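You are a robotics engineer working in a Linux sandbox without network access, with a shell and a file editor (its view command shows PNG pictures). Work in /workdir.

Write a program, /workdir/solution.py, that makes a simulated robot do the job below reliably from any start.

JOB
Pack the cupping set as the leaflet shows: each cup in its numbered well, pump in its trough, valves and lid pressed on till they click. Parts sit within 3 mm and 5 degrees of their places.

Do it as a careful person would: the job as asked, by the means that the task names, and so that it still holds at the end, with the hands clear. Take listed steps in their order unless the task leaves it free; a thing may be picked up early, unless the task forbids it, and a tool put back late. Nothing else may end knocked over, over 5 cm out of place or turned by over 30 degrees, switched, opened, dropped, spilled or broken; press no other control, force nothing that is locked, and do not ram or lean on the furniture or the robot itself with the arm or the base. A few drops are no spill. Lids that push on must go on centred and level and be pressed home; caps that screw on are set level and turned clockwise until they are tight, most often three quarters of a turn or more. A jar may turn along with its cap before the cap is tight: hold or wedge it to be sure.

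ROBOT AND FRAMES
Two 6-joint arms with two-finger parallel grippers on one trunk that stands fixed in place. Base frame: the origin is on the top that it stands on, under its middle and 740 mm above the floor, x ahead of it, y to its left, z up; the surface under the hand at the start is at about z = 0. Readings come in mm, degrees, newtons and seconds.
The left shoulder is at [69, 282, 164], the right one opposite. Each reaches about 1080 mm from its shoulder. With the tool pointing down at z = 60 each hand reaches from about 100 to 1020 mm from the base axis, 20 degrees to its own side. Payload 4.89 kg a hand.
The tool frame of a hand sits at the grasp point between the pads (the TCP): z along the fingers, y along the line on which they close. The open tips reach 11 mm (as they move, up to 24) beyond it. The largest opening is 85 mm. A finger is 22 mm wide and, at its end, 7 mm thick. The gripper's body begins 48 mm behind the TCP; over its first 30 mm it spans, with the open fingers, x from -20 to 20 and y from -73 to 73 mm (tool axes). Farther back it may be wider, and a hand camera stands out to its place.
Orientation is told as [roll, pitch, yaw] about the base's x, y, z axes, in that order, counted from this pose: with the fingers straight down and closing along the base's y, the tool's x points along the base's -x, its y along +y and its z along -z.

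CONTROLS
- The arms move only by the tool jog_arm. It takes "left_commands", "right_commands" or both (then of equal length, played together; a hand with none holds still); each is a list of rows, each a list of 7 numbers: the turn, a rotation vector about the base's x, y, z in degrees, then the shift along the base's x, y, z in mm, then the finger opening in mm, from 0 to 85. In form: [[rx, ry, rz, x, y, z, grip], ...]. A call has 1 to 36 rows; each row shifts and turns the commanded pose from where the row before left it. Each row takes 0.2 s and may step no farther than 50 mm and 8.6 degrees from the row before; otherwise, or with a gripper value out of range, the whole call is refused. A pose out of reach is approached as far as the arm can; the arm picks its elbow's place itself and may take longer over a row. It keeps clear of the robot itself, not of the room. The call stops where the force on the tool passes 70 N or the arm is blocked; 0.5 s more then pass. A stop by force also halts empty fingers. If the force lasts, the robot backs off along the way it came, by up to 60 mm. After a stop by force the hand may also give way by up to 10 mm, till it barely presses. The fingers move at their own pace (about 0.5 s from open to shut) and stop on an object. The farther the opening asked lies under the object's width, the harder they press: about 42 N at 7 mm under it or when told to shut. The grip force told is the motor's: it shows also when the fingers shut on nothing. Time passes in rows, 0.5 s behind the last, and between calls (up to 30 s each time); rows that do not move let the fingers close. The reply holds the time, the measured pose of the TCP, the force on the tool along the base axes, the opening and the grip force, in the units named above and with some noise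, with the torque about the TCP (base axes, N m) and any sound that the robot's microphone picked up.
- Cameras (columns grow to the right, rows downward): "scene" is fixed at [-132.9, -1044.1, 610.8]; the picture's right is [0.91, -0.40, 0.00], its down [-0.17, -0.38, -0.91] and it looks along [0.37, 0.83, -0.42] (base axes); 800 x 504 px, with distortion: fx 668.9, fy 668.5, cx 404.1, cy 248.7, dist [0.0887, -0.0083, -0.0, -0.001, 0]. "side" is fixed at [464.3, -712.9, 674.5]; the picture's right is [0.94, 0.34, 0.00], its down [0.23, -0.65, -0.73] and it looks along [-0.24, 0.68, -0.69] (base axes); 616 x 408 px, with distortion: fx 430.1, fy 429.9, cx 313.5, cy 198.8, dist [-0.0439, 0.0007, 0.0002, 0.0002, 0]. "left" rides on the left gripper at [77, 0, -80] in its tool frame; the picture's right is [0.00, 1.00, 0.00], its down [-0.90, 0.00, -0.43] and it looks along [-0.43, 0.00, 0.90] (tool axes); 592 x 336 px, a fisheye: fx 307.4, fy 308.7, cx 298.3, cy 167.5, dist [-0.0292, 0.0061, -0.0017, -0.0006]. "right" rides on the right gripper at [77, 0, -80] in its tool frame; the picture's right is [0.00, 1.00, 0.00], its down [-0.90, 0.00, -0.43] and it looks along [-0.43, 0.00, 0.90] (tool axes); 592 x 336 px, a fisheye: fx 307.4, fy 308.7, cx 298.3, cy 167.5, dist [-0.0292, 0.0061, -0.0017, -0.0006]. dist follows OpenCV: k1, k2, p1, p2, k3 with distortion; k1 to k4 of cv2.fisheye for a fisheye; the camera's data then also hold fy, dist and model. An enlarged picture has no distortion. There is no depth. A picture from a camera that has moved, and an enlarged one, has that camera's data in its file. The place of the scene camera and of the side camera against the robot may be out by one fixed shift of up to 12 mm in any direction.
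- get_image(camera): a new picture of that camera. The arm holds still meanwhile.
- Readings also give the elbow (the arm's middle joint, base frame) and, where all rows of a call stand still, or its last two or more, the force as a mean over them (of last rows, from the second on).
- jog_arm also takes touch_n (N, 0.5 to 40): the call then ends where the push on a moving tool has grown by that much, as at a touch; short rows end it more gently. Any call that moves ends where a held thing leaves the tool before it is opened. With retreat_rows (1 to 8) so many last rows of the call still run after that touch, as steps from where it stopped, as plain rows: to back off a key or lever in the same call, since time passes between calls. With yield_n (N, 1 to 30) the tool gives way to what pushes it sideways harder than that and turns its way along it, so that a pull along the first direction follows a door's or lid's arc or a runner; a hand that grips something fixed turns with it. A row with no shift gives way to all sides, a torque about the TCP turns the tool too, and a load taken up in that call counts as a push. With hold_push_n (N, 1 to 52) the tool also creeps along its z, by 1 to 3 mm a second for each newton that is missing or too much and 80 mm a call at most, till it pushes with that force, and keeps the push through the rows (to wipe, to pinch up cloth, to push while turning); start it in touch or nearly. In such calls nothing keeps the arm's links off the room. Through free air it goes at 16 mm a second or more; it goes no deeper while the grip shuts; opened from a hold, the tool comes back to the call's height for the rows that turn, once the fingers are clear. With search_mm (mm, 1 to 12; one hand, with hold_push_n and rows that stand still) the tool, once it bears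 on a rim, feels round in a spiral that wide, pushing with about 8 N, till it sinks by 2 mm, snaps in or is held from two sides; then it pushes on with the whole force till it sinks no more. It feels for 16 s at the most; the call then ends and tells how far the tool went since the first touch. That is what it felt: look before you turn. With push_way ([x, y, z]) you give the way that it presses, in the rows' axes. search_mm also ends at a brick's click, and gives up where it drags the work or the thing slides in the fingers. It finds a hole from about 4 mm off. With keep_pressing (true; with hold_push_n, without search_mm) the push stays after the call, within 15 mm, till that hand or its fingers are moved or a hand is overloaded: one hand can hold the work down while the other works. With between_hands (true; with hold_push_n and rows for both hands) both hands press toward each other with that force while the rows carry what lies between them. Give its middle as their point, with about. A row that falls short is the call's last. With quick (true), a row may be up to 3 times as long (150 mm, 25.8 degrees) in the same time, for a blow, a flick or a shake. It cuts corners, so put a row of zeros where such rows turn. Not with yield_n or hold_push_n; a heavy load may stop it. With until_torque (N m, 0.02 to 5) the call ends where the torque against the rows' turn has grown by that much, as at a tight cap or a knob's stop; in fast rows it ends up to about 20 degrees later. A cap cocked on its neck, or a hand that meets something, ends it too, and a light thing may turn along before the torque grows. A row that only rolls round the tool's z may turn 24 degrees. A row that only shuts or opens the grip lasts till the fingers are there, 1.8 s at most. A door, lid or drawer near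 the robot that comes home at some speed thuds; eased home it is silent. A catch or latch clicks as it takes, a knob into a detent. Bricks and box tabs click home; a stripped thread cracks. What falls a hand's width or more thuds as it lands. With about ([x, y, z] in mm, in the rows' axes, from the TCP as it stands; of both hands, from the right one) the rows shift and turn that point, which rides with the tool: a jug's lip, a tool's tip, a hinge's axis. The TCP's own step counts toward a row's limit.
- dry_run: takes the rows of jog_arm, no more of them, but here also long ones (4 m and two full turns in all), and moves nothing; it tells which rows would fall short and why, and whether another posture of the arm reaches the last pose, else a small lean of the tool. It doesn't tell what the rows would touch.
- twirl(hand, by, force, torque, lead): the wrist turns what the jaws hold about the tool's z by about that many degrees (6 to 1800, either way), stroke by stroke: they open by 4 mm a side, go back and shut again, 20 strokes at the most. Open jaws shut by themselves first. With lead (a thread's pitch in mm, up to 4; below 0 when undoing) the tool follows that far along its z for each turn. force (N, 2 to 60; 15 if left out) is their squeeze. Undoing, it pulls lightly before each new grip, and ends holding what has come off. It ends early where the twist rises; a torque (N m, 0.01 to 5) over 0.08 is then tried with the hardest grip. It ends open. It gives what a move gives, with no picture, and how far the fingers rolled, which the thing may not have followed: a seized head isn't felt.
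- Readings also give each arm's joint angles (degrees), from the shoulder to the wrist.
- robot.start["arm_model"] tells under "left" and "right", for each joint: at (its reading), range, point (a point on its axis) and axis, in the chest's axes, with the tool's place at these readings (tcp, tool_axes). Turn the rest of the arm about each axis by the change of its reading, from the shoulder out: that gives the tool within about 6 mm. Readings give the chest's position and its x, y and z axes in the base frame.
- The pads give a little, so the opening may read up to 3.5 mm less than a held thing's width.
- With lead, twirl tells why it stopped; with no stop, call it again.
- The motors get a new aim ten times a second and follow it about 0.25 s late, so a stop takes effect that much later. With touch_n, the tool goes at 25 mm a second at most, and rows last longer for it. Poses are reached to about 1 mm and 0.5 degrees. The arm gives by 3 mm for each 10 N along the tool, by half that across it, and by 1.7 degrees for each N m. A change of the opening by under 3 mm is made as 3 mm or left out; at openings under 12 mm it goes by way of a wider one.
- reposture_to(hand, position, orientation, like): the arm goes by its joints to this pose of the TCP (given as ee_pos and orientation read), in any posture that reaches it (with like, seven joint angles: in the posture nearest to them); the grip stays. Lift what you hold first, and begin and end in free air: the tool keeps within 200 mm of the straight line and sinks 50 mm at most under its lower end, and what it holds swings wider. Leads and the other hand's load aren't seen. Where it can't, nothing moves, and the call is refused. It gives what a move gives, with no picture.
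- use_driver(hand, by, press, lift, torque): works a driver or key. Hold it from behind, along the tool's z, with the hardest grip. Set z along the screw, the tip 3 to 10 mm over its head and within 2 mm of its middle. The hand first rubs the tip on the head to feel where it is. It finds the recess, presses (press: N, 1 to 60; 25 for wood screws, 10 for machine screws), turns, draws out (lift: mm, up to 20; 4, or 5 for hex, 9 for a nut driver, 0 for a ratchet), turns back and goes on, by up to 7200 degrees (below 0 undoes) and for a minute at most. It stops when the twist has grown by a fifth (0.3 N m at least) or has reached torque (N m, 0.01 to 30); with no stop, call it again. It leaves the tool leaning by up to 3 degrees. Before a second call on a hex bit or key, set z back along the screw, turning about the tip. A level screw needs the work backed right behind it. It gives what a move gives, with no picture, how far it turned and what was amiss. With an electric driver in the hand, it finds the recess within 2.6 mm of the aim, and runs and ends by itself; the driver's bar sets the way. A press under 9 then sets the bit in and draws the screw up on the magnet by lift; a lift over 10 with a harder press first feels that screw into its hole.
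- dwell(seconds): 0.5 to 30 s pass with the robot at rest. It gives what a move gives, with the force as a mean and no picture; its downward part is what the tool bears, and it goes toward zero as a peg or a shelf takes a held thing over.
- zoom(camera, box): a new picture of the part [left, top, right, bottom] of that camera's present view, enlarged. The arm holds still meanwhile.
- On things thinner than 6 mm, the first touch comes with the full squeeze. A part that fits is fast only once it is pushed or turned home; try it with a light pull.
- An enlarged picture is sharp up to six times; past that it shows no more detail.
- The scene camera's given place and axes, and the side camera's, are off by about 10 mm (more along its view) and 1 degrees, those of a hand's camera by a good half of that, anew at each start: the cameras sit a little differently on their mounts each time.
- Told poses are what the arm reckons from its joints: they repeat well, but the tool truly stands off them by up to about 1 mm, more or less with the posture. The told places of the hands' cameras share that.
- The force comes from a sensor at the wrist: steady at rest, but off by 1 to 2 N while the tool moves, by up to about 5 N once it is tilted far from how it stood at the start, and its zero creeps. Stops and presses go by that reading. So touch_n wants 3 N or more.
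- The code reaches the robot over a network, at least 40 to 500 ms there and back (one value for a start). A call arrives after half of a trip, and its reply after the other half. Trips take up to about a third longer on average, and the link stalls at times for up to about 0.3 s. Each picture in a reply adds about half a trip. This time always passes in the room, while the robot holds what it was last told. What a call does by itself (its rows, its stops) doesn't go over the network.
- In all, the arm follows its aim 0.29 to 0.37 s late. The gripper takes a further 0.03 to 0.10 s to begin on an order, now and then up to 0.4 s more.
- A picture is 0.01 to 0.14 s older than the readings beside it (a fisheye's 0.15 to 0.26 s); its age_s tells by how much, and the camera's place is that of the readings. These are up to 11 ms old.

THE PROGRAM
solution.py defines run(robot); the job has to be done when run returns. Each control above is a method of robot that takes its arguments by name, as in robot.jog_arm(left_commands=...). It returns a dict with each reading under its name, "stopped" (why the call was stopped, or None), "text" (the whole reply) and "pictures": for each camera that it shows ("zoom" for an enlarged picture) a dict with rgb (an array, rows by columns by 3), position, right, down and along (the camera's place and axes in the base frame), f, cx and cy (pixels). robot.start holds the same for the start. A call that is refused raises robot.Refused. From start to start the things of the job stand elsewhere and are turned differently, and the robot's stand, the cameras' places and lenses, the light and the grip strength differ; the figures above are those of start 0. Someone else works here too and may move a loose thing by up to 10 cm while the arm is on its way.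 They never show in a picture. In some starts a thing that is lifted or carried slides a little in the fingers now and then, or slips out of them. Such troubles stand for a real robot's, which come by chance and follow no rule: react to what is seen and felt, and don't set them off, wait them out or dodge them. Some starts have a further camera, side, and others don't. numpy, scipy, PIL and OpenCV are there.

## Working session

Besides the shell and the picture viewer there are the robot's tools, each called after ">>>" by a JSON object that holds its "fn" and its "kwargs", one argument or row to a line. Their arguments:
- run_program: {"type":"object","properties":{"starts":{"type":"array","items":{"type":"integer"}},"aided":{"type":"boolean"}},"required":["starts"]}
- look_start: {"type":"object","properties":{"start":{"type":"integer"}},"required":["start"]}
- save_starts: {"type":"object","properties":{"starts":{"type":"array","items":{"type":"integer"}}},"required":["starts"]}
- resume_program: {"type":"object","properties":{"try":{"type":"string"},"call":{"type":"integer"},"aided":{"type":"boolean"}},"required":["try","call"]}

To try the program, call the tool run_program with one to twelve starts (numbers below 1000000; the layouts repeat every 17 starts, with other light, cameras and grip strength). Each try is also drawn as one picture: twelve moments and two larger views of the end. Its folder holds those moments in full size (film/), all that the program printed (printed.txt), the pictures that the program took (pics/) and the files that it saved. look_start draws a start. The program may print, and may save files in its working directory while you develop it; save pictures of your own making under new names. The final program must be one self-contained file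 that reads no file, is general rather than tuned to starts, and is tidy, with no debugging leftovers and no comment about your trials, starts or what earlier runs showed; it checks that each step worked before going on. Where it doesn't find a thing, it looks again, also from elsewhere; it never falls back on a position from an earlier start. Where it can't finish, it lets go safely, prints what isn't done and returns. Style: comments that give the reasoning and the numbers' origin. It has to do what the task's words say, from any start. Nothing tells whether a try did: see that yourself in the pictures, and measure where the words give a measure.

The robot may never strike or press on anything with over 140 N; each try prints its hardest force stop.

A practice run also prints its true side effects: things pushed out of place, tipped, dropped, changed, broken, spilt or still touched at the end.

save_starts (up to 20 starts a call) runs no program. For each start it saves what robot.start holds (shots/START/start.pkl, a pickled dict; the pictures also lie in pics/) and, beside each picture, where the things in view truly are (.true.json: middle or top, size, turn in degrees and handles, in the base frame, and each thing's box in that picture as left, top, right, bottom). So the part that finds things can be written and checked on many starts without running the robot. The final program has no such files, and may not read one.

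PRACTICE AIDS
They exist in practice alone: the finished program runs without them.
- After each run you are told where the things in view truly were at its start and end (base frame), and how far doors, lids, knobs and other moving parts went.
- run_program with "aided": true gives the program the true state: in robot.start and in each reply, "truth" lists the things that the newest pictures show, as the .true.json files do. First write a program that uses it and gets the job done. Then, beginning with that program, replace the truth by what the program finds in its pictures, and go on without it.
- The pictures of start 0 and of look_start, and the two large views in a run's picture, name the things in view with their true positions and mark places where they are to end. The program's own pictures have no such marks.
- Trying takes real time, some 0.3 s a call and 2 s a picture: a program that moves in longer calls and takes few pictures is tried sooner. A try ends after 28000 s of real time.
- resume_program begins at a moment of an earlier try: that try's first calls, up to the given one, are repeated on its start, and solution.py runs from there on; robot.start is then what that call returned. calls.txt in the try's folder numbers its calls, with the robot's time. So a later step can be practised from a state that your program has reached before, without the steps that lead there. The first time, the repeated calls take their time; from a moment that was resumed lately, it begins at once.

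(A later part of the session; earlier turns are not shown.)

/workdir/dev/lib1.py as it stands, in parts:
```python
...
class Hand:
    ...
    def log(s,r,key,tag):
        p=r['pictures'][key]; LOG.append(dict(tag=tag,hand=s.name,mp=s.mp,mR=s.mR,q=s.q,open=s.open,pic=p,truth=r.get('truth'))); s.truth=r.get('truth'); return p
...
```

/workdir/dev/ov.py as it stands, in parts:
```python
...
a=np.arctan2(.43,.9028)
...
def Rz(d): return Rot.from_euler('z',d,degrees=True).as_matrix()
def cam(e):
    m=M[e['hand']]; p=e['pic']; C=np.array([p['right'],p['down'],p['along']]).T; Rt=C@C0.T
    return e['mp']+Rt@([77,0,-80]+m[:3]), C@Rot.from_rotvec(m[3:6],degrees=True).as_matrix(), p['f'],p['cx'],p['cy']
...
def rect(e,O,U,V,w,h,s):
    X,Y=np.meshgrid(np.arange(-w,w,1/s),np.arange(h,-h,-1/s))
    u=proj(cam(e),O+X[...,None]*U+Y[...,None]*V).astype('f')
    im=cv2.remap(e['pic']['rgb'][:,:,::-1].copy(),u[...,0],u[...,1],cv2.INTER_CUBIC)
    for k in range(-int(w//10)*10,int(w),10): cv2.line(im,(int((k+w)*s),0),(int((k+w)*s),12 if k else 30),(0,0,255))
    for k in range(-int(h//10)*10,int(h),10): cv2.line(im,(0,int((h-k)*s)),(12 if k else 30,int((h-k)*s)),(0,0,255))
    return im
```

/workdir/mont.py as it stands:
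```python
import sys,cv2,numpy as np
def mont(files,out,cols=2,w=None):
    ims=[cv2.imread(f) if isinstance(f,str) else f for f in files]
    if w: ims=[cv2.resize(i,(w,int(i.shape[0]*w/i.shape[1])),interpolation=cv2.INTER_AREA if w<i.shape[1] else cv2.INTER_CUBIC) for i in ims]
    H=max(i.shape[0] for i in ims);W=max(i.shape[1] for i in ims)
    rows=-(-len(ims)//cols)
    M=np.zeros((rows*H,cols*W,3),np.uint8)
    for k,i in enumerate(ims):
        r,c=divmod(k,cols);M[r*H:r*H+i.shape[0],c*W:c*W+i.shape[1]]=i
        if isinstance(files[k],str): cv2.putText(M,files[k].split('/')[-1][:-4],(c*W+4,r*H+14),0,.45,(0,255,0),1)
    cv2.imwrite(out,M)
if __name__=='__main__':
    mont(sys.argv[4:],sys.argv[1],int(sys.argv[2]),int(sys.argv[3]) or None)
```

>>> {"fn": "resume_program", "kwargs": {
  "try": "009_start0",
  "call": 106,
  "aided": true
}}

```text
start 0: the program ran to its end; ended at 430 s after 109 calls; force stops 0; side effects: none; picture: runs/010_start0/film.png
truly, at the start (base frame, mm): cupping case middle [282.0, 50.0, 17.0], turned -27.0 degrees; largest suction cup middle [387.0, -381.0, 36.0], turned -107.0 degrees; large suction cup middle [433.0, -228.0, 36.0], turned -107.0 degrees; middle suction cup middle [316.0, -323.0, 36.0], turned -107.0 degrees; small suction cup middle [415.0, -306.0, 36.0], turned -107.0 degrees; smallest suction cup middle [349.0, -229.0, 36.0], turned -107.0 degrees; hand suction pump middle [273.0, 325.0, 18.0], turned 73.0 degrees; yellow valve middle [264.0, -165.0, 15.0], turned 73.0 degrees; yellow valve middle [251.0, -209.0, 15.0], turned 73.0 degrees; yellow valve middle [238.0, -253.0, 15.0], turned 73.0 degrees; yellow valve middle [225.0, -297.0, 15.0], turned 73.0 degrees; yellow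 valve middle [211.0, -341.0, 15.0], turned 73.0 degrees; cupping case lid middle [421.0, 365.0, 62.0], turned -92.0 degrees; cupping set leaflet middle [635.0, 40.0, 133.0], turned -90.0 degrees; black cupping tray middle [319.0, -277.0, 6.0], turned -107.0 degrees; black pump tray middle [367.0, 366.0, 7.0], turned -92.0 degrees
truly, at the end (base frame, mm): cupping case middle [283.0, 51.0, 17.0], turned -27.0 degrees; largest suction cup middle [221.0, 123.0, 38.0], turned -161.0 degrees; large suction cup middle [283.0, 93.0, 38.0], turned -70.0 degrees; middle suction cup middle [337.0, 64.0, 38.0], turned -161.0 degrees; small suction cup middle [388.0, 37.0, 38.0], turned -112.0 degrees; smallest suction cup middle [355.0, -26.0, 38.0], turned -17.0 degrees; hand suction pump middle [273.0, 325.0, 18.0], turned 73.0 degrees; yellow valve middle [221.0, 123.0, 74.0], turned -4.0 degrees; yellow valve middle [283.0, 93.0, 73.0], turned -3.0 degrees; yellow valve middle [337.0, 64.0, 73.0], turned 3.0 degrees; yellow valve middle [353.0, 25.0, 33.0], turned -28.0 degrees; yellow valve middle [355.0, -26.0, 73.0], turned 19.0 degrees; cupping case lid middle [421.0, 365.0, 62.0], turned -92.0 degrees; black cupping tray middle [319.0, -277.0, 6.0], turned -107.0 degrees; yellow t-shirt middle [293.0, -571.0, 32.0], its own corners (two of the hem, then the upper outer ends) [[214.0, -575.0, 1.0], [286.0, -567.0, 1.0], [342.0, -669.0, 1.0], [238.0, -494.0, 1.0]], the middle of its top edge [377.0, -594.0, 5.0], 20% lying open; black pump tray middle [367.0, 366.0, 7.0], turned -92.0 degrees
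e row's line, as far along as the tool got
touch, valve bottom 63.7 t 401.1 err [0. 0. 0.] p [361.6 -30.9  92.2] o [0.0, 19.8, -27.3] f [-0.6 -0.3  1. ] tq [ 0.02 -0.04 -0.04] open 14.8 33.9 ["stopped in row 5 (right hand): the force on the tool changed by as much as was asked; the commanded pose now lies on the row's line, as far along as the tool got"]
push 10, bottom 62.7 t 403.7 err [0. 0. 0.] p [362.  -30.7  91.2] o [-0.1, 19.9, -27.3] f [-2.6 -2.   9.4] tq [ 0.07  0.08 -0.06] open 14.8 34.0 ['heard: snap']
still t 405.1 err [0.1 0.  0. ] p [362.1 -30.7  91.2] o [-0.1, 19.9, -27.3] f [-2.5 -1.7  9.1] tq [ 0.07  0.07 -0.05] open 14.8 33.8 []
open t 407.6 err [0.1 0.  0. ] p [362.1 -30.7  91.2] o [0.0, 19.8, -27.3] f [-0.6 -0.7  0.2] tq [ 0.09 -0.06 -0.07] open 28.1 0.0 []
up 40 t 409.4 err [0. 0. 0.] p [360.9 -30.4 127.6] o [0.0, 19.8, -27.3] f [-0.6 -0.1 -0.4] tq [ 0.03 -0.03 -0.06] open 28.1 0.0 []
[([221.0, 123.0, 74.0], 0, [63.0, 85.0]), ([283.0, 93.0, 73.0], 0, [62.0, 84.0]), ([337.0, 64.0, 73.0], 0, [62.0, 84.0]), ([353.0, 24.0, 33.0], 95, [23.0, 44.0]), ([355.0, -27.0, 73.0], 0, [62.0, 84.0])]
STOPPED stopped in row 6 (right hand): the force on the tool changed by as much as was asked; the commanded pose now lies on the row's line, as far along as the tool got
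knob top 83.7 t 414.1 err [0. 0. 0.] p [355.  -27.1 108. ] o [0.2, 0.0, -26.8] f [-0.2 -0.2  0.4] tq [ 0.03 -0.03 -0.01] open 0.0 31.4 ["stopped in row 6 (right hand): the force on the tool changed by as much as was asked; the commanded pose now lies on the row's line, as far along as the tool got"]
push 15, top 83.4 t 416.3 err [0. 0. 0.] p [355.2 -27.1 107.7] o [0.4, -0.1, -26.8] f [-1.8 -0.3 14.7] tq [ 0.03 -0.06  0.  ] open 0.0 31.9 []
push 25, top 83.2 t 418.5 err [0. 0. 0.] p [355.3 -26.7 107.5] o [0.5, -0.2, -26.8] f [-2.2 -2.2 24.7] tq [-0.01 -0.02  0.  ] open 0.0 32.1 []
push 35, top 83.2 t 420.7 err [0. 0. 0.] p [355.5 -26.7 107.5] o [0.6, -0.3, -26.8] f [-2.9 -2.5 34.1] tq [-0.01 -0.01 -0.01] open 0.0 32.4 []
push 50, top 83.0 t 422.9 err [0. 0. 0.] p [356.5 -25.8 107.3] o [0.8, -0.3, -26.8] f [-5.5 -4.2 51.6] tq [-0.08  0.08 -0.01] open 0.0 31.4 []
up 40 t 424.7 err [0. 0. 0.] p [354.2 -27.4 127. ] o [0.0, -0.2, -26.8] f [-0.3 -0.1 -0.8] tq [ 0.02 -0.03 -0.01] open 0.0 33.3 []
[([221.0, 123.0, 74.0], 0, [63.0, 85.0]), ([283.0, 93.0, 73.0], 0, [62.0, 84.0]), ([337.0, 64.0, 73.0], 0, [62.0, 84.0]), ([353.0, 25.0, 33.0], 95, [23.0, 44.0]), ([355.0, -26.0, 73.0], 0, [62.0, 84.0])]
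```

```bash
cd /workdir && sed 's/\["stopped in row.*/STOP/' runs/010_start0/printed.txt | grep -v '^STOPPED' | cut -c1-260
```

```text
down t 213.2 err [ 0.7  0.6 -0.4] p [ 251.7 -208.4   31.1] o [-0.1, 0.2, 48.0] f [ 0.  -0.3  0.2] tq [0.05 0.   0.01] open 35.2 0.1 []
grip t 215.3 err [ 0.6  0.6 -0.4] p [ 251.6 -208.4   31.1] o [-0.1, 0.2, 48.0] f [-0.2 -0.1  0.4] tq [ 0.02 -0.05  0.  ] open 14.8 35.9 []
   fine 5 [ 0.3  -0.14  0.09]
touch, valve bottom 61.7 t 239.2 err [0. 0. 0.] p [282.7  92.5  89.2] o [0.0, 0.0, -26.9] f [-0.3  0.2  1.3] tq [-0.02 -0.04  0.  ] open 14.8 36.4 STOP
push 10, bottom 61.5 t 241.8 err [0. 0. 0.] p [283.   92.7  89. ] o [0.1, 0.0, -26.9] f [-1.4 -2.3 10.3] tq [-0.05 -0.01  0.01] open 14.8 36.7 []
still t 243.2 err [0. 0. 0.] p [283.   92.7  89. ] o [0.1, 0.0, -26.9] f [-1.5 -2.2 10.3] tq [-0.06 -0.03  0.  ] open 14.8 36.0 []
open t 245.7 err [-0.1 -0.1  0.1] p [282.9  92.6  89.1] o [0.0, 0.0, -26.9] f [-0.2  0.1  0.2] tq [-0.01 -0.03  0.  ] open 28.3 0.1 []
up 40 t 247.5 err [0. 0. 0.] p [282.5  92.5 125.7] o [0.0, 0.0, -26.9] f [ 0.1  0.2 -0.4] tq [-0.01  0.01 -0.01] open 28.3 0.0 []
[([221.0, 123.0, 74.0], 0, [63.0, 85.0]), ([282.0, 93.0, 74.0], 0, [63.0, 85.0]), ([238.0, -253.0, 15.0], 0, [4.0, 26.0]), ([225.0, -297.0, 15.0], 0, [4.0, 26.0]), ([211.0, -341.0, 15.0], 0, [4.0, 26.0])]
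knob top 85.1 t 251.7 err [0. 0. 0.] p [281.4  90.8 109.4] o [0.0, 0.0, -26.9] f [-0.3 -0.1  1.2] tq [-0.02 -0.02  0.  ] open 0.0 30.1 STOP
push 15, top 84.6 t 253.9 err [0. 0. 0.] p [281.7  91.  108.9] o [0.2, 0.0, -26.9] f [-1.2 -1.6 14.3] tq [-0.03  0.05  0.01] open 0.0 32.0 []
push 25, top 83.3 t 256.1 err [0. 0. 0.] p [282.1  91.2 107.6] o [0.2, -0.1, -26.9] f [-3.7 -5.6 24.7] tq [-0.15  0.11  0.01] open 0.0 31.4 ['heard: snap']
{'stopped': None, 'clock': 256.1, 'chest position': [-0.1, 0.1, 163.9], 'chest axes': [[1.0, 0.0, 0.0002], [0.0, 1.0, 0.0001], [-0.0002, -0.0001, 1.0]], 'heard': 'snap', 'pictures': {}}
up 40 t 257.9 err [0. 0. 0.] p [281.2  90.3 137. ] o [0.0, 0.0, -26.9] f [ 0.  -0.1 -0.8] tq [ 0.02  0.01 -0.02] open 0.0 30.5 []
[([221.0, 123.0, 74.0], 0, [63.0, 85.0]), ([282.0, 93.0, 73.0], 0, [62.0, 84.0]), ([238.0, -253.0, 15.0], 0, [4.0, 26.0]), ([225.0, -297.0, 15.0], 0, [4.0, 26.0]), ([211.0, -341.0, 15.0], 0, [4.0, 26.0])]
down t 267.2 err [0.2 0.5 0. ] p [ 244.3 -246.8   32.5] o [-0.1, 20.0, 43.1] f [-0.2 -0.5  0.6] tq [ 0.09 -0.01 -0.02] open 34.8 0.1 []
grip t 269.2 err [0.2 0.5 0.1] p [ 244.3 -246.8   32.6] o [-0.2, 20.0, 43.1] f [-0.1 -0.4  0.9] tq [ 0.1   0.01 -0.01] open 14.8 32.9 []
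   fine 0 [ 0.05 -0.02  0.26]
touch, valve bottom 70.1 t 279.1 err [0. 0. 0.] p [346.3  60.7  98.6] o [0.1, 20.3, -27.1] f [-0.3 -0.3  0.8] tq [ 0.05 -0.05 -0.05] open 14.8 32.8 STOP
push 10, bottom 70.0 t 281.7 err [0. 0. 0.] p [347.   61.2  98.5] o [0.0, 20.4, -27.1] f [-1.7 -1.3 10.9] tq [ 0.02  0.11 -0.05] open 14.8 32.1 []
search, bottom 63.7 t 286.2 err [0. 0. 0.] p [345.1  58.8  92.2] o [0.7, 19.8, -26.8] f [-0.5 -0.2  1.6] tq [ 0.03 -0.09 -0.05] open 14.8 32.3 ['the right tool went since the first touch: [-2.1, -2.3, -6.5]', 'stopped in row 8 (right hand): it sank and bears a
still t 287.7 err [-0.1 -0.1  0. ] p [345.   58.7  92.2] o [0.7, 19.8, -26.8] f [-0.8 -0.5  0.8] tq [ 0.06 -0.07 -0.06] open 14.8 32.8 []
open t 289.7 err [-0.1 -0.1  0. ] p [345.   58.7  92.2] o [0.7, 19.8, -26.8] f [-0.8 -0.4  0.1] tq [ 0.07 -0.1  -0.06] open 27.6 0.0 []
up 40 t 291.5 err [-0.3 -0.1 -0.2] p [344.8  58.7 132. ] o [0.7, 19.8, -26.8] f [-0.1 -0.5 -0.5] tq [ 0.08  0.03 -0.06] open 27.6 0.0 []
[([221.0, 123.0, 74.0], 0, [63.0, 85.0]), ([282.0, 93.0, 73.0], 0, [62.0, 84.0]), ([337.0, 63.0, 74.0], 0, [63.0, 85.0]), ([225.0, -297.0, 15.0], 0, [4.0, 26.0]), ([211.0, -341.0, 15.0], 0, [4.0, 26.0])]
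knob top 84.9 t 296.1 err [0. 0. 0.] p [337.9  62.4 109.2] o [0.1, -0.1, -26.9] f [-0.3  0.1  1.5] tq [ 0.   -0.03 -0.01] open 0.0 31.8 STOP
push 15, top 84.5 t 298.3 err [0. 0. 0.] p [338.3  62.7 108.8] o [0.4, -0.1, -26.9] f [-1.1 -0.8 14.8] tq [0.   0.02 0.  ] open 0.0 32.5 []
push 25, top 83.3 t 300.6 err [0. 0. 0.] p [338.3  63.1 107.6] o [0.5, -0.1, -26.9] f [-3.2 -1.3 24.6] tq [-0.04  0.   -0.01] open 0.0 31.9 ['heard: snap']
{'stopped': None, 'clock': 300.6, 'chest position': [-0.1, 0.1, 163.9], 'chest axes': [[1.0, 0.0, 0.0003], [0.0, 1.0, 0.0001], [-0.0003, -0.0001, 1.0]], 'heard': 'snap', 'pictures': {}}
up 40 t 302.4 err [0. 0. 0.] p [337.7  61.8 137.4] o [-0.1, -0.1, -26.9] f [-0.1  0.2 -0.5] tq [-0.04  0.01 -0.02] open 0.0 33.4 []
[([221.0, 123.0, 74.0], 0, [63.0, 85.0]), ([282.0, 93.0, 73.0], 0, [62.0, 84.0]), ([337.0, 63.0, 73.0], 0, [62.0, 84.0]), ([225.0, -297.0, 15.0], 0, [4.0, 26.0]), ([211.0, -341.0, 15.0], 0, [4.0, 26.0])]
down t 311.5 err [0.1 0.4 0.4] p [ 231.8 -291.6   32.9] o [0.2, 19.8, 36.4] f [-0.3 -0.2  0.2] tq [0.03 0.01 0.  ] open 34.8 0.1 []
grip t 313.4 err [0.1 0.4 0.5] p [ 231.8 -291.6   33. ] o [0.2, 19.8, 36.4] f [-0.3  0.   0.6] tq [0.   0.02 0.  ] open 14.8 32.6 []
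   fine 2 [ 0.26 -0.09  0.06]
touch, valve bottom 70.4 t 327.9 err [0. 0. 0.] p [387.5  46.1  98.9] o [-0.1, 19.9, 62.6] f [0.1 0.  1.1] tq [ 0.04  0.04 -0.01] open 14.8 33.0 STOP
push 10, bottom 70.4 t 330.6 err [0. 0. 0.] p [387.8  46.5  98.9] o [-0.2, 19.8, 62.6] f [-0.5  0.2  8.3] tq [0.02 0.03 0.  ] open 14.8 32.8 []
search, bottom 68.7 t 347.8 err [0. 0. 0.] p [389.9  41.1  97.2] o [0.1, 20.0, 63.4] f [0.1 0.7 4.6] tq [-0.02  0.06  0.  ] open 14.8 32.1 ['the right tool went since the first touch: [2.1, -5.4, -1.7]']
still t 349.2 err [-0.1  0.   0. ] p [389.8  41.1  97.2] o [0.1, 20.0, 63.4] f [0.  0.7 4.8] tq [ 0.    0.07 -0.01] open 14.8 32.7 []
open t 351.6 err [-0.3  0.1  0. ] p [389.6  41.2  97.2] o [0.1, 20.0, 63.4] f [0.  0.3 0.2] tq [-0.03  0.04  0.01] open 27.6 0.1 []
up 40 t 353.4 err [-0.1  0.  -1.1] p [389.8  41.1 136.1] o [0.1, 20.0, 63.4] f [-0.1  0.1  0. ] tq [-0.02  0.05 -0.01] open 27.6 0.1 []
[([221.0, 123.0, 74.0], 0, [63.0, 85.0]), ([282.0, 93.0, 73.0], 0, [62.0, 84.0]), ([337.0, 63.0, 73.0], 0, [62.0, 84.0]), ([353.0, 24.0, 33.0], 95, [23.0, 44.0]), ([211.0, -341.0, 15.0], 0, [4.0, 26.0])]
knob top 74.8 t 358.5 err [ 0.4 -0.1 -0.2] p [387.   37.   99.1] o [-0.1, 0.3, 63.3] f [-0.3  0.3  0.3] tq [-0.03 -0.04  0.  ] open 0.0 33.5 []
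push 15, top 69.7 t 360.7 err [0. 0. 0.] p [387.   37.4  94. ] o [-0.2, 0.2, 63.3] f [-3.5 -2.7 15.4] tq [-0.07  0.    0.  ] open 0.0 32.1 []
push 25, top 69.7 t 362.9 err [0. 0. 0.] p [387.2  37.6  94. ] o [-0.3, 0.2, 63.3] f [-5.2 -4.3 24.8] tq [-0.13  0.06  0.  ] open 0.0 32.1 []
push 35, top 69.5 t 365.1 err [0. 0. 0.] p [387.   37.4  93.8] o [-0.3, 0.1, 63.3] f [-7.3 -5.9 34.6] tq [-0.2   0.08 -0.03] open 0.0 31.5 []
push 50, top 69.4 t 367.3 err [0. 0. 0.] p [386.9  37.3  93.7] o [-0.4, 0.1, 63.3] f [-10.8  -7.9  48.6] tq [-0.3   0.13 -0.02] open 0.0 31.9 []
up 40 t 369.1 err [0. 0. 0.] p [387.   36.9 113.1] o [-0.1, 0.3, 63.3] f [ 0.   0.  -0.8] tq [ 0.    0.   -0.02] open 0.0 34.0 []
[([221.0, 123.0, 74.0], 0, [63.0, 85.0]), ([283.0, 93.0, 73.0], 0, [62.0, 84.0]), ([337.0, 64.0, 73.0], 0, [62.0, 84.0]), ([353.0, 24.0, 33.0], 95, [23.0, 44.0]), ([211.0, -341.0, 15.0], 0, [4.0, 26.0])]
down t 378.0 err [-0.5  0.4  0.3] p [ 217.9 -336.7   32.8] o [-0.1, 19.8, 27.4] f [-0.7 -0.3  0.5] tq [ 0.06 -0.07 -0.01] open 34.8 0.0 []
grip t 380.0 err [-0.5  0.4  0.3] p [ 217.9 -336.7   32.8] o [-0.1, 19.8, 27.4] f [-0.8 -0.2  0.7] tq [ 0.07 -0.08 -0.02] open 14.8 33.7 []
   fine 5 [-0.04 -0.17 -0.04]
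touch, valve bottom 63.7 t 401.1 err [0. 0. 0.] p [361.6 -30.9  92.2] o [0.0, 19.8, -27.3] f [-0.6 -0.3  1. ] tq [ 0.02 -0.04 -0.04] open 14.8 33.9 STOP
push 10, bottom 62.7 t 403.7 err [0. 0. 0.] p [362.  -30.7  91.2] o [-0.1, 19.9, -27.3] f [-2.6 -2.   9.4] tq [ 0.07  0.08 -0.06] open 14.8 34.0 ['heard: snap']
still t 405.1 err [0.1 0.  0. ] p [362.1 -30.7  91.2] o [-0.1, 19.9, -27.3] f [-2.5 -1.7  9.1] tq [ 0.07  0.07 -0.05] open 14.8 33.8 []
open t 407.6 err [0.1 0.  0. ] p [362.1 -30.7  91.2] o [0.0, 19.8, -27.3] f [-0.6 -0.7  0.2] tq [ 0.09 -0.06 -0.07] open 28.1 0.0 []
up 40 t 409.4 err [0. 0. 0.] p [360.9 -30.4 127.6] o [0.0, 19.8, -27.3] f [-0.6 -0.1 -0.4] tq [ 0.03 -0.03 -0.06] open 28.1 0.0 []
[([221.0, 123.0, 74.0], 0, [63.0, 85.0]), ([283.0, 93.0, 73.0], 0, [62.0, 84.0]), ([337.0, 64.0, 73.0], 0, [62.0, 84.0]), ([353.0, 24.0, 33.0], 95, [23.0, 44.0]), ([355.0, -27.0, 73.0], 0, [62.0, 84.0])]
knob top 83.7 t 414.1 err [0. 0. 0.] p [355.  -27.1 108. ] o [0.2, 0.0, -26.8] f [-0.2 -0.2  0.4] tq [ 0.03 -0.03 -0.01] open 0.0 31.4 STOP
push 15, top 83.4 t 416.3 err [0. 0. 0.] p [355.2 -27.1 107.7] o [0.4, -0.1, -26.8] f [-1.8 -0.3 14.7] tq [ 0.03 -0.06  0.  ] open 0.0 31.9 []
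push 25, top 83.2 t 418.5 err [0. 0. 0.] p [355.3 -26.7 107.5] o [0.5, -0.2, -26.8] f [-2.2 -2.2 24.7] tq [-0.01 -0.02  0.  ] open 0.0 32.1 []
push 35, top 83.2 t 420.7 err [0. 0. 0.] p [355.5 -26.7 107.5] o [0.6, -0.3, -26.8] f [-2.9 -2.5 34.1] tq [-0.01 -0.01 -0.01] open 0.0 32.4 []
push 50, top 83.0 t 422.9 err [0. 0. 0.] p [356.5 -25.8 107.3] o [0.8, -0.3, -26.8] f [-5.5 -4.2 51.6] tq [-0.08  0.08 -0.01] open 0.0 31.4 []
up 40 t 424.7 err [0. 0. 0.] p [354.2 -27.4 127. ] o [0.0, -0.2, -26.8] f [-0.3 -0.1 -0.8] tq [ 0.02 -0.03 -0.01] open 0.0 33.3 []
[([221.0, 123.0, 74.0], 0, [63.0, 85.0]), ([283.0, 93.0, 73.0], 0, [62.0, 84.0]), ([337.0, 64.0, 73.0], 0, [62.0, 84.0]), ([353.0, 25.0, 33.0], 95, [23.0, 44.0]), ([355.0, -26.0, 73.0], 0, [62.0, 84.0])]
```

```bash
cd /workdir && tail -3 runs/010_start0/calls.txt && cat > dev/a3.py <<'EOF'
import sys; sys.path.insert(0,'dev')
from ov import *
for r in ('003','008'):
    LOG=pickle.load(open('runs/%s_start0/log.pkl'%r,'rb'))
    for i,e in enumerate(LOG):
        if e['hand']=='left': print(r,i,e['tag'],e['mp'],round(e['pic']['f']),e['pic']['rgb'].shape)
LOG=pickle.load(open('runs/008_start0/log.pkl','rb'))
mont([e['pic']['rgb'][:,:,::-1].copy() for e in LOG if e['hand']=='left'],'view/a.png',3,592)
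EOF
python3 dev/a3.py
```

```text
213 425.1 s zoom
214 427.2 s jog_arm
215 430.2 s jog_arm
003 5 over [329.5 330.1 379.9] 307 (336, 592, 3)
003 6 pump [271.7 325.1 185.9] 646 (592, 592, 3)
003 7 pump [273.4 326.2 185.7] 650 (592, 592, 3)
003 8 lid [431.8 365.2 231.2] 816 (592, 592, 3)
008 17 pump [272.7 239.6 162.2] 647 (592, 592, 3)
008 18 pump [242.7 332.5 163.4] 583 (592, 592, 3)
008 19 pump [345.6 301.5 230. ] 836 (592, 592, 3)
008 20 lid [454.4 174.  270.6] 630 (592, 592, 3)
008 21 lid [372.2 279.1 237.8] 1316 (592, 592, 3)
008 22 lid [438.  369.5 295.9] 450 (592, 592, 3)
008 23 lid [402.9 376.3 295.5] 449 (592, 592, 3)
```

View /workdir/view/a.png

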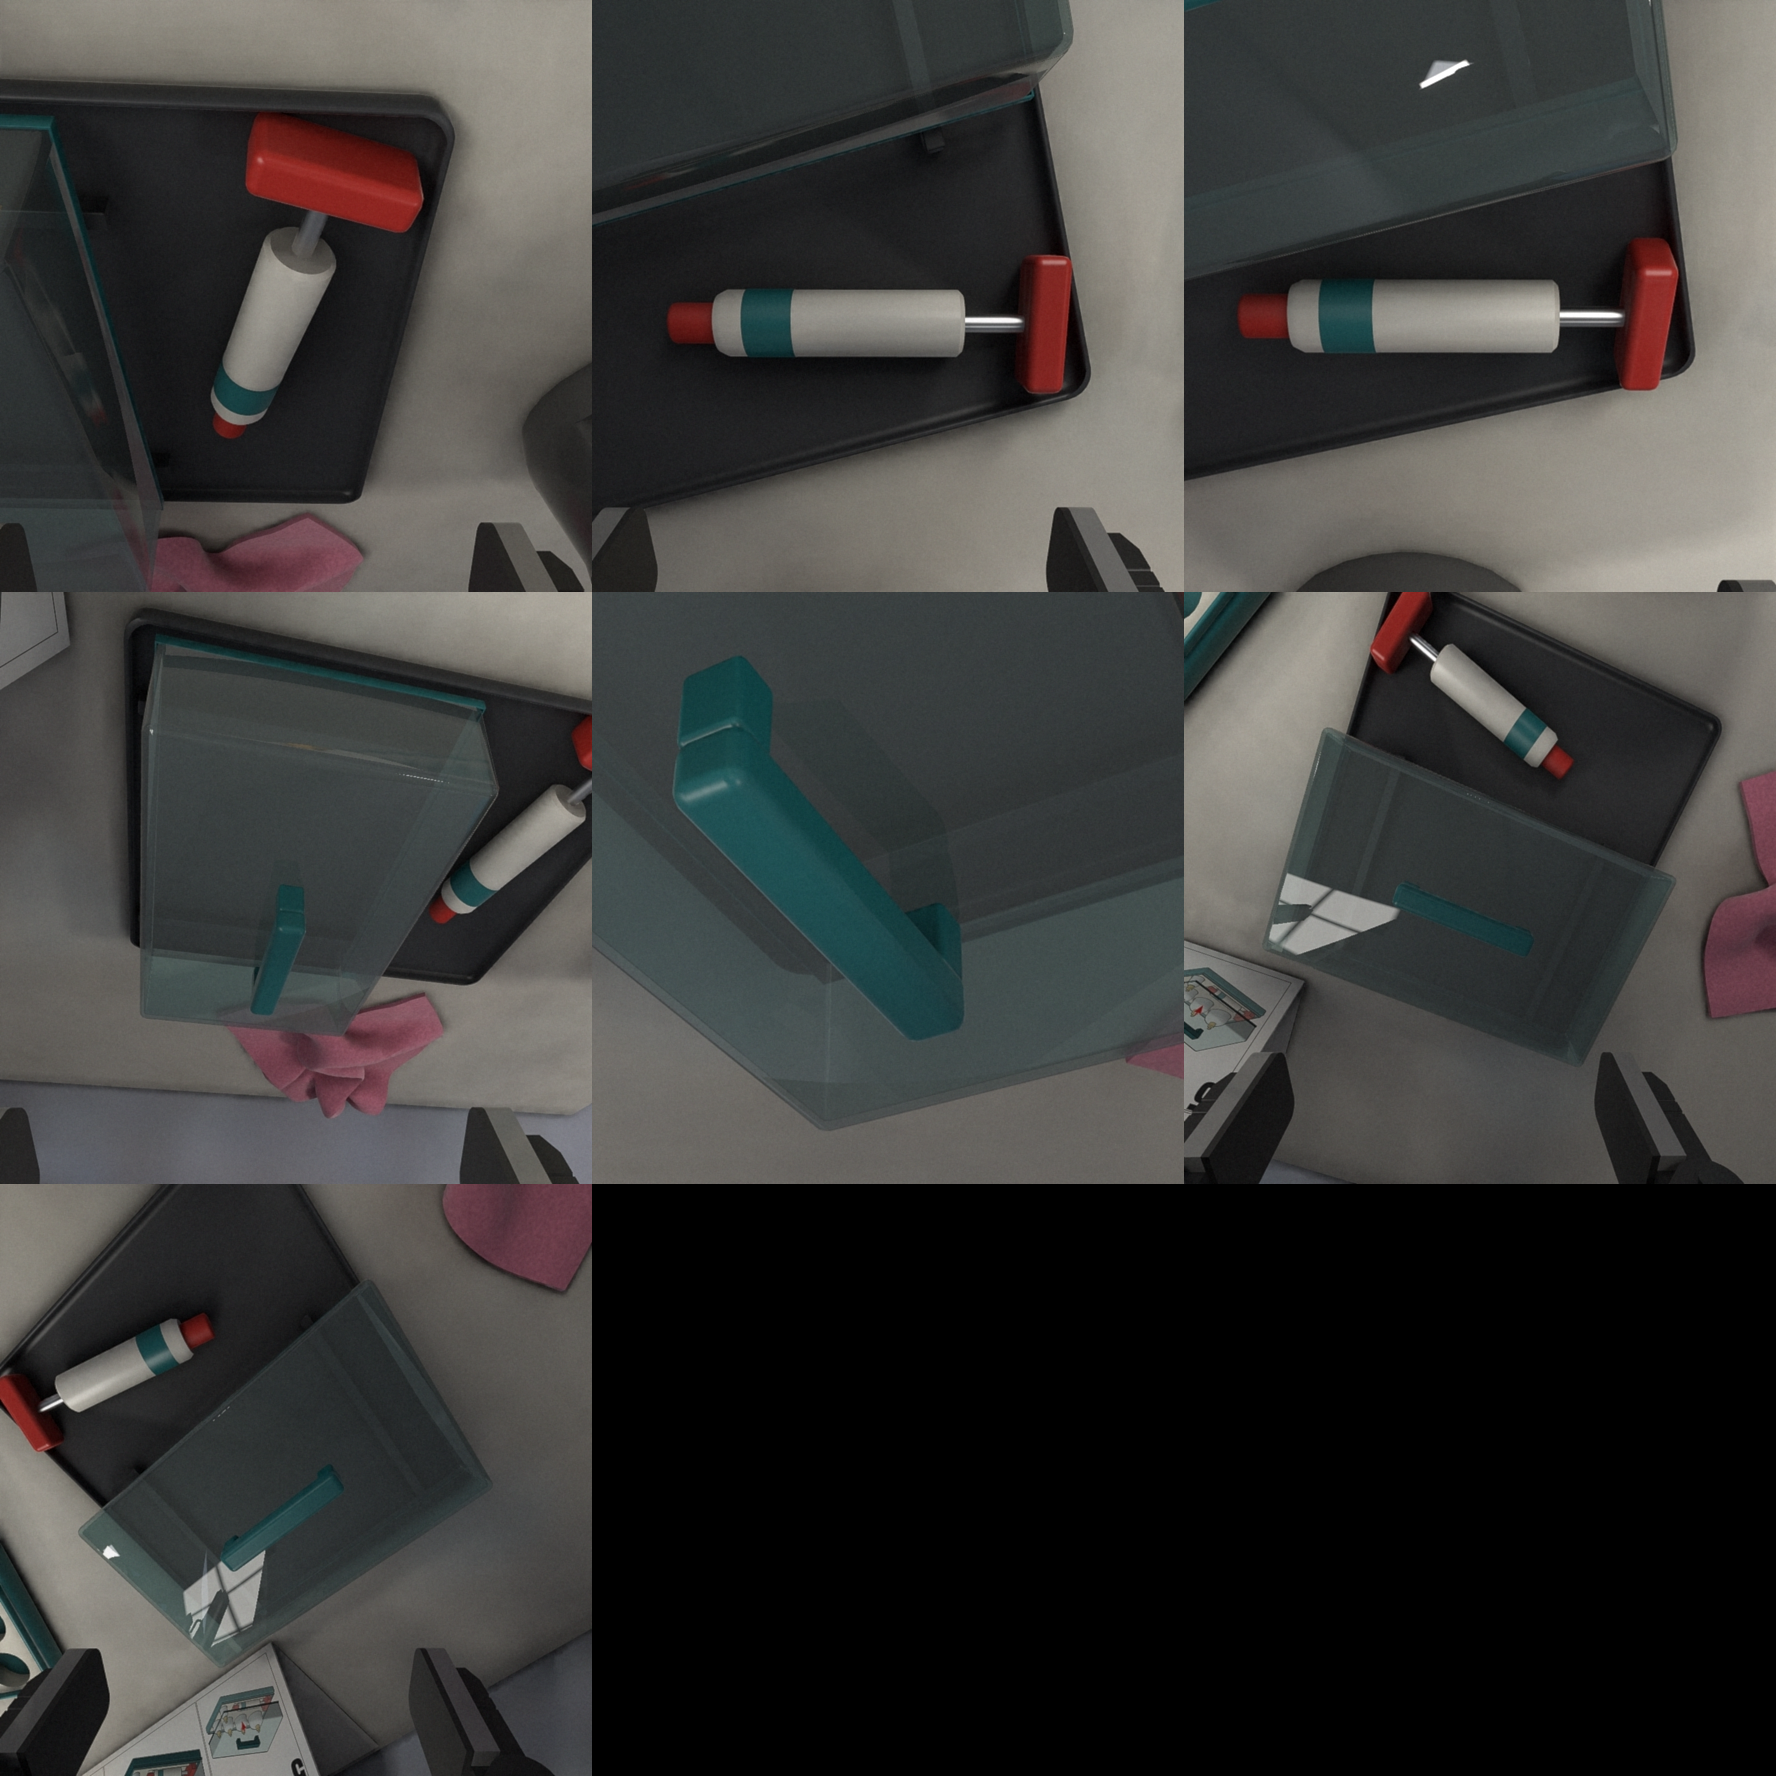

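```bash
cd /workdir && cat > dev/a3.py <<'EOF'
import sys; sys.path.insert(0,'dev')
from ov import *
L3=pickle.load(open('runs/003_start0/log.pkl','rb')); L8=pickle.load(open('runs/008_start0/log.pkl','rb'))
R=Rz(73); ims=[]
for e in (L8[18],L3[6],L3[7]):
    c=cam(e); print(R.T@(c[0]-[273,325,18]))
    ims.append(rect(e,np.array([273,325,18.]),R[:,0],R[:,1],95,38,8))
mont(ims,'view/a.png',1)
EOF
python3 dev/a3.py
python3 - <<'EOF'
import json,glob,numpy as np
for s in range(17):
    T={}
    for f in glob.glob('/workdir/shots/%d/pics/*.true.json'%s):
        for t in json.load(open(f))['things']: T[t['name']]=t
    p,l,c=T.get('hand suction pump'),T.get('cupping case lid'),T.get('cupping case')
    if not p or not l: print(s,'missing',p is None,l is None); continue
    a=np.radians(l['yaw']); Rl=np.array([[np.cos(a),-np.sin(a)],[np.sin(a),np.cos(a)]]); b=np.radians(p['yaw']); d=np.array([np.cos(b),np.sin(b)])
    def dist(x):
        q=np.abs(Rl.T@(np.array(p['centre'][:2])+x*d-l['centre'][:2]))-[130,80]; return round(float(np.hypot(*np.maximum(q,0))))
    print(s,'pump',p['centre'],p['yaw'],p['tilt'],'lid',l['centre'],l['yaw'],l['tilt'],l['foot_top_z'],'gap',[dist(x) for x in (-74,-30,0,30,74)],'case',c['centre'][:2],c['yaw'])
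EOF
```

```text
[-10.67 -32.17 246.31]
[-15.79  79.89 256.53]
[ 61.5   52.5  256.51]
0 pump [273.0, 325.0, 18.0] 73.0 0 lid [421.0, 365.0, 62.0] -92.0 0 [14.0, 109.0] gap [86, 74, 67, 59, 47] case [282.0, 50.0] -27.0
1 pump [184.0, 371.0, 14.0] -87.0 0 lid [421.0, 398.0, 62.0] -91.0 0 [14.0, 109.0] gap [162, 159, 156, 154, 151] case [258.0, 98.0] -30.0
2 pump [275.0, 465.0, 18.0] 100.0 0 lid [410.0, 445.0, 62.0] -90.0 0 [14.0, 109.0] gap [42, 50, 55, 60, 68] case [320.0, 130.0] 22.0
3 pump [268.0, 573.0, 18.0] -105.0 0 lid [441.0, 529.0, 59.0] -88.0 5 [0.0, 118.0] gap [70, 83, 91, 100, 113] case [333.0, 230.0] -176.0
4 pump [245.0, 270.0, 18.0] 93.0 0 lid [450.0, 313.0, 58.0] -90.0 5 [0.0, 117.0] gap [121, 123, 125, 127, 129] case [267.0, 75.0] 173.0
5 pump [271.0, 379.0, 18.0] -77.0 0 lid [481.0, 428.0, 57.0] 177.0 4 [0.0, 114.0] gap [98, 85, 77, 69, 76] case [322.0, 28.0] -8.0
6 pump [257.0, 339.0, 18.0] 84.0 0 lid [413.0, 314.0, 62.0] -94.0 0 [14.0, 109.0] gap [80, 78, 77, 76, 75] case [339.0, 28.0] -19.0
7 pump [255.0, 353.0, 18.0] -113.0 0 lid [478.0, 378.0, 60.0] 169.0 1 [10.0, 109.0] gap [69, 78, 84, 92, 116] case [349.0, 21.0] -18.0
8 pump [269.0, 336.0, 18.0] 93.0 0 lid [466.0, 405.0, 60.0] 15.0 1 [10.0, 110.0] gap [94, 84, 78, 72, 63] case [363.0, 16.0] 163.0
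9 pump [279.0, 344.0, 18.0] -93.0 0 lid [419.0, 332.0, 62.0] -93.0 0 [14.0, 109.0] gap [60, 60, 60, 60, 60] case [281.0, 38.0] 20.0
10 pump [264.0, 237.0, 18.0] 96.0 0 lid [461.0, 336.0, 57.0] -9.0 4 [0.0, 114.0] gap [124, 88, 69, 60, 68] case [309.0, -52.0] 21.0
11 pump [263.0, 330.0, 18.0] -95.0 0 lid [514.0, 386.0, 60.0] -171.0 5 [2.0, 119.0] gap [109, 119, 127, 134, 145] case [369.0, 28.0] -1.0
12 pump [181.0, 249.0, 14.0] -80.0 0 lid [506.0, 300.0, 59.0] -166.0 5 [0.0, 119.0] gap [194, 196, 198, 200, 203] case [346.0, -58.0] -18.0
13 pump [237.0, 314.0, 19.0] -110.0 1 lid [482.0, 417.0, 60.0] -178.0 1 [11.0, 109.0] gap [91, 107, 119, 136, 168] case [327.0, 29.0] -175.0
14 pump [270.0, 249.0, 18.0] -90.0 0 lid [410.0, 245.0, 62.0] -90.0 0 [14.0, 109.0] gap [60, 60, 60, 60, 60] case [247.0, -58.0] 96.0
15 pump [267.0, 236.0, 18.0] -89.0 0 lid [467.0, 290.0, 60.0] -161.0 1 [10.0, 109.0] gap [54, 67, 77, 86, 100] case [345.0, -36.0] 166.0
16 pump [220.0, 309.0, 18.0] -84.0 0 lid [359.0, 321.0, 62.0] -84.0 0 [14.0, 109.0] gap [59, 59, 59, 59, 59] case [298.0, 16.0] 20.0
```

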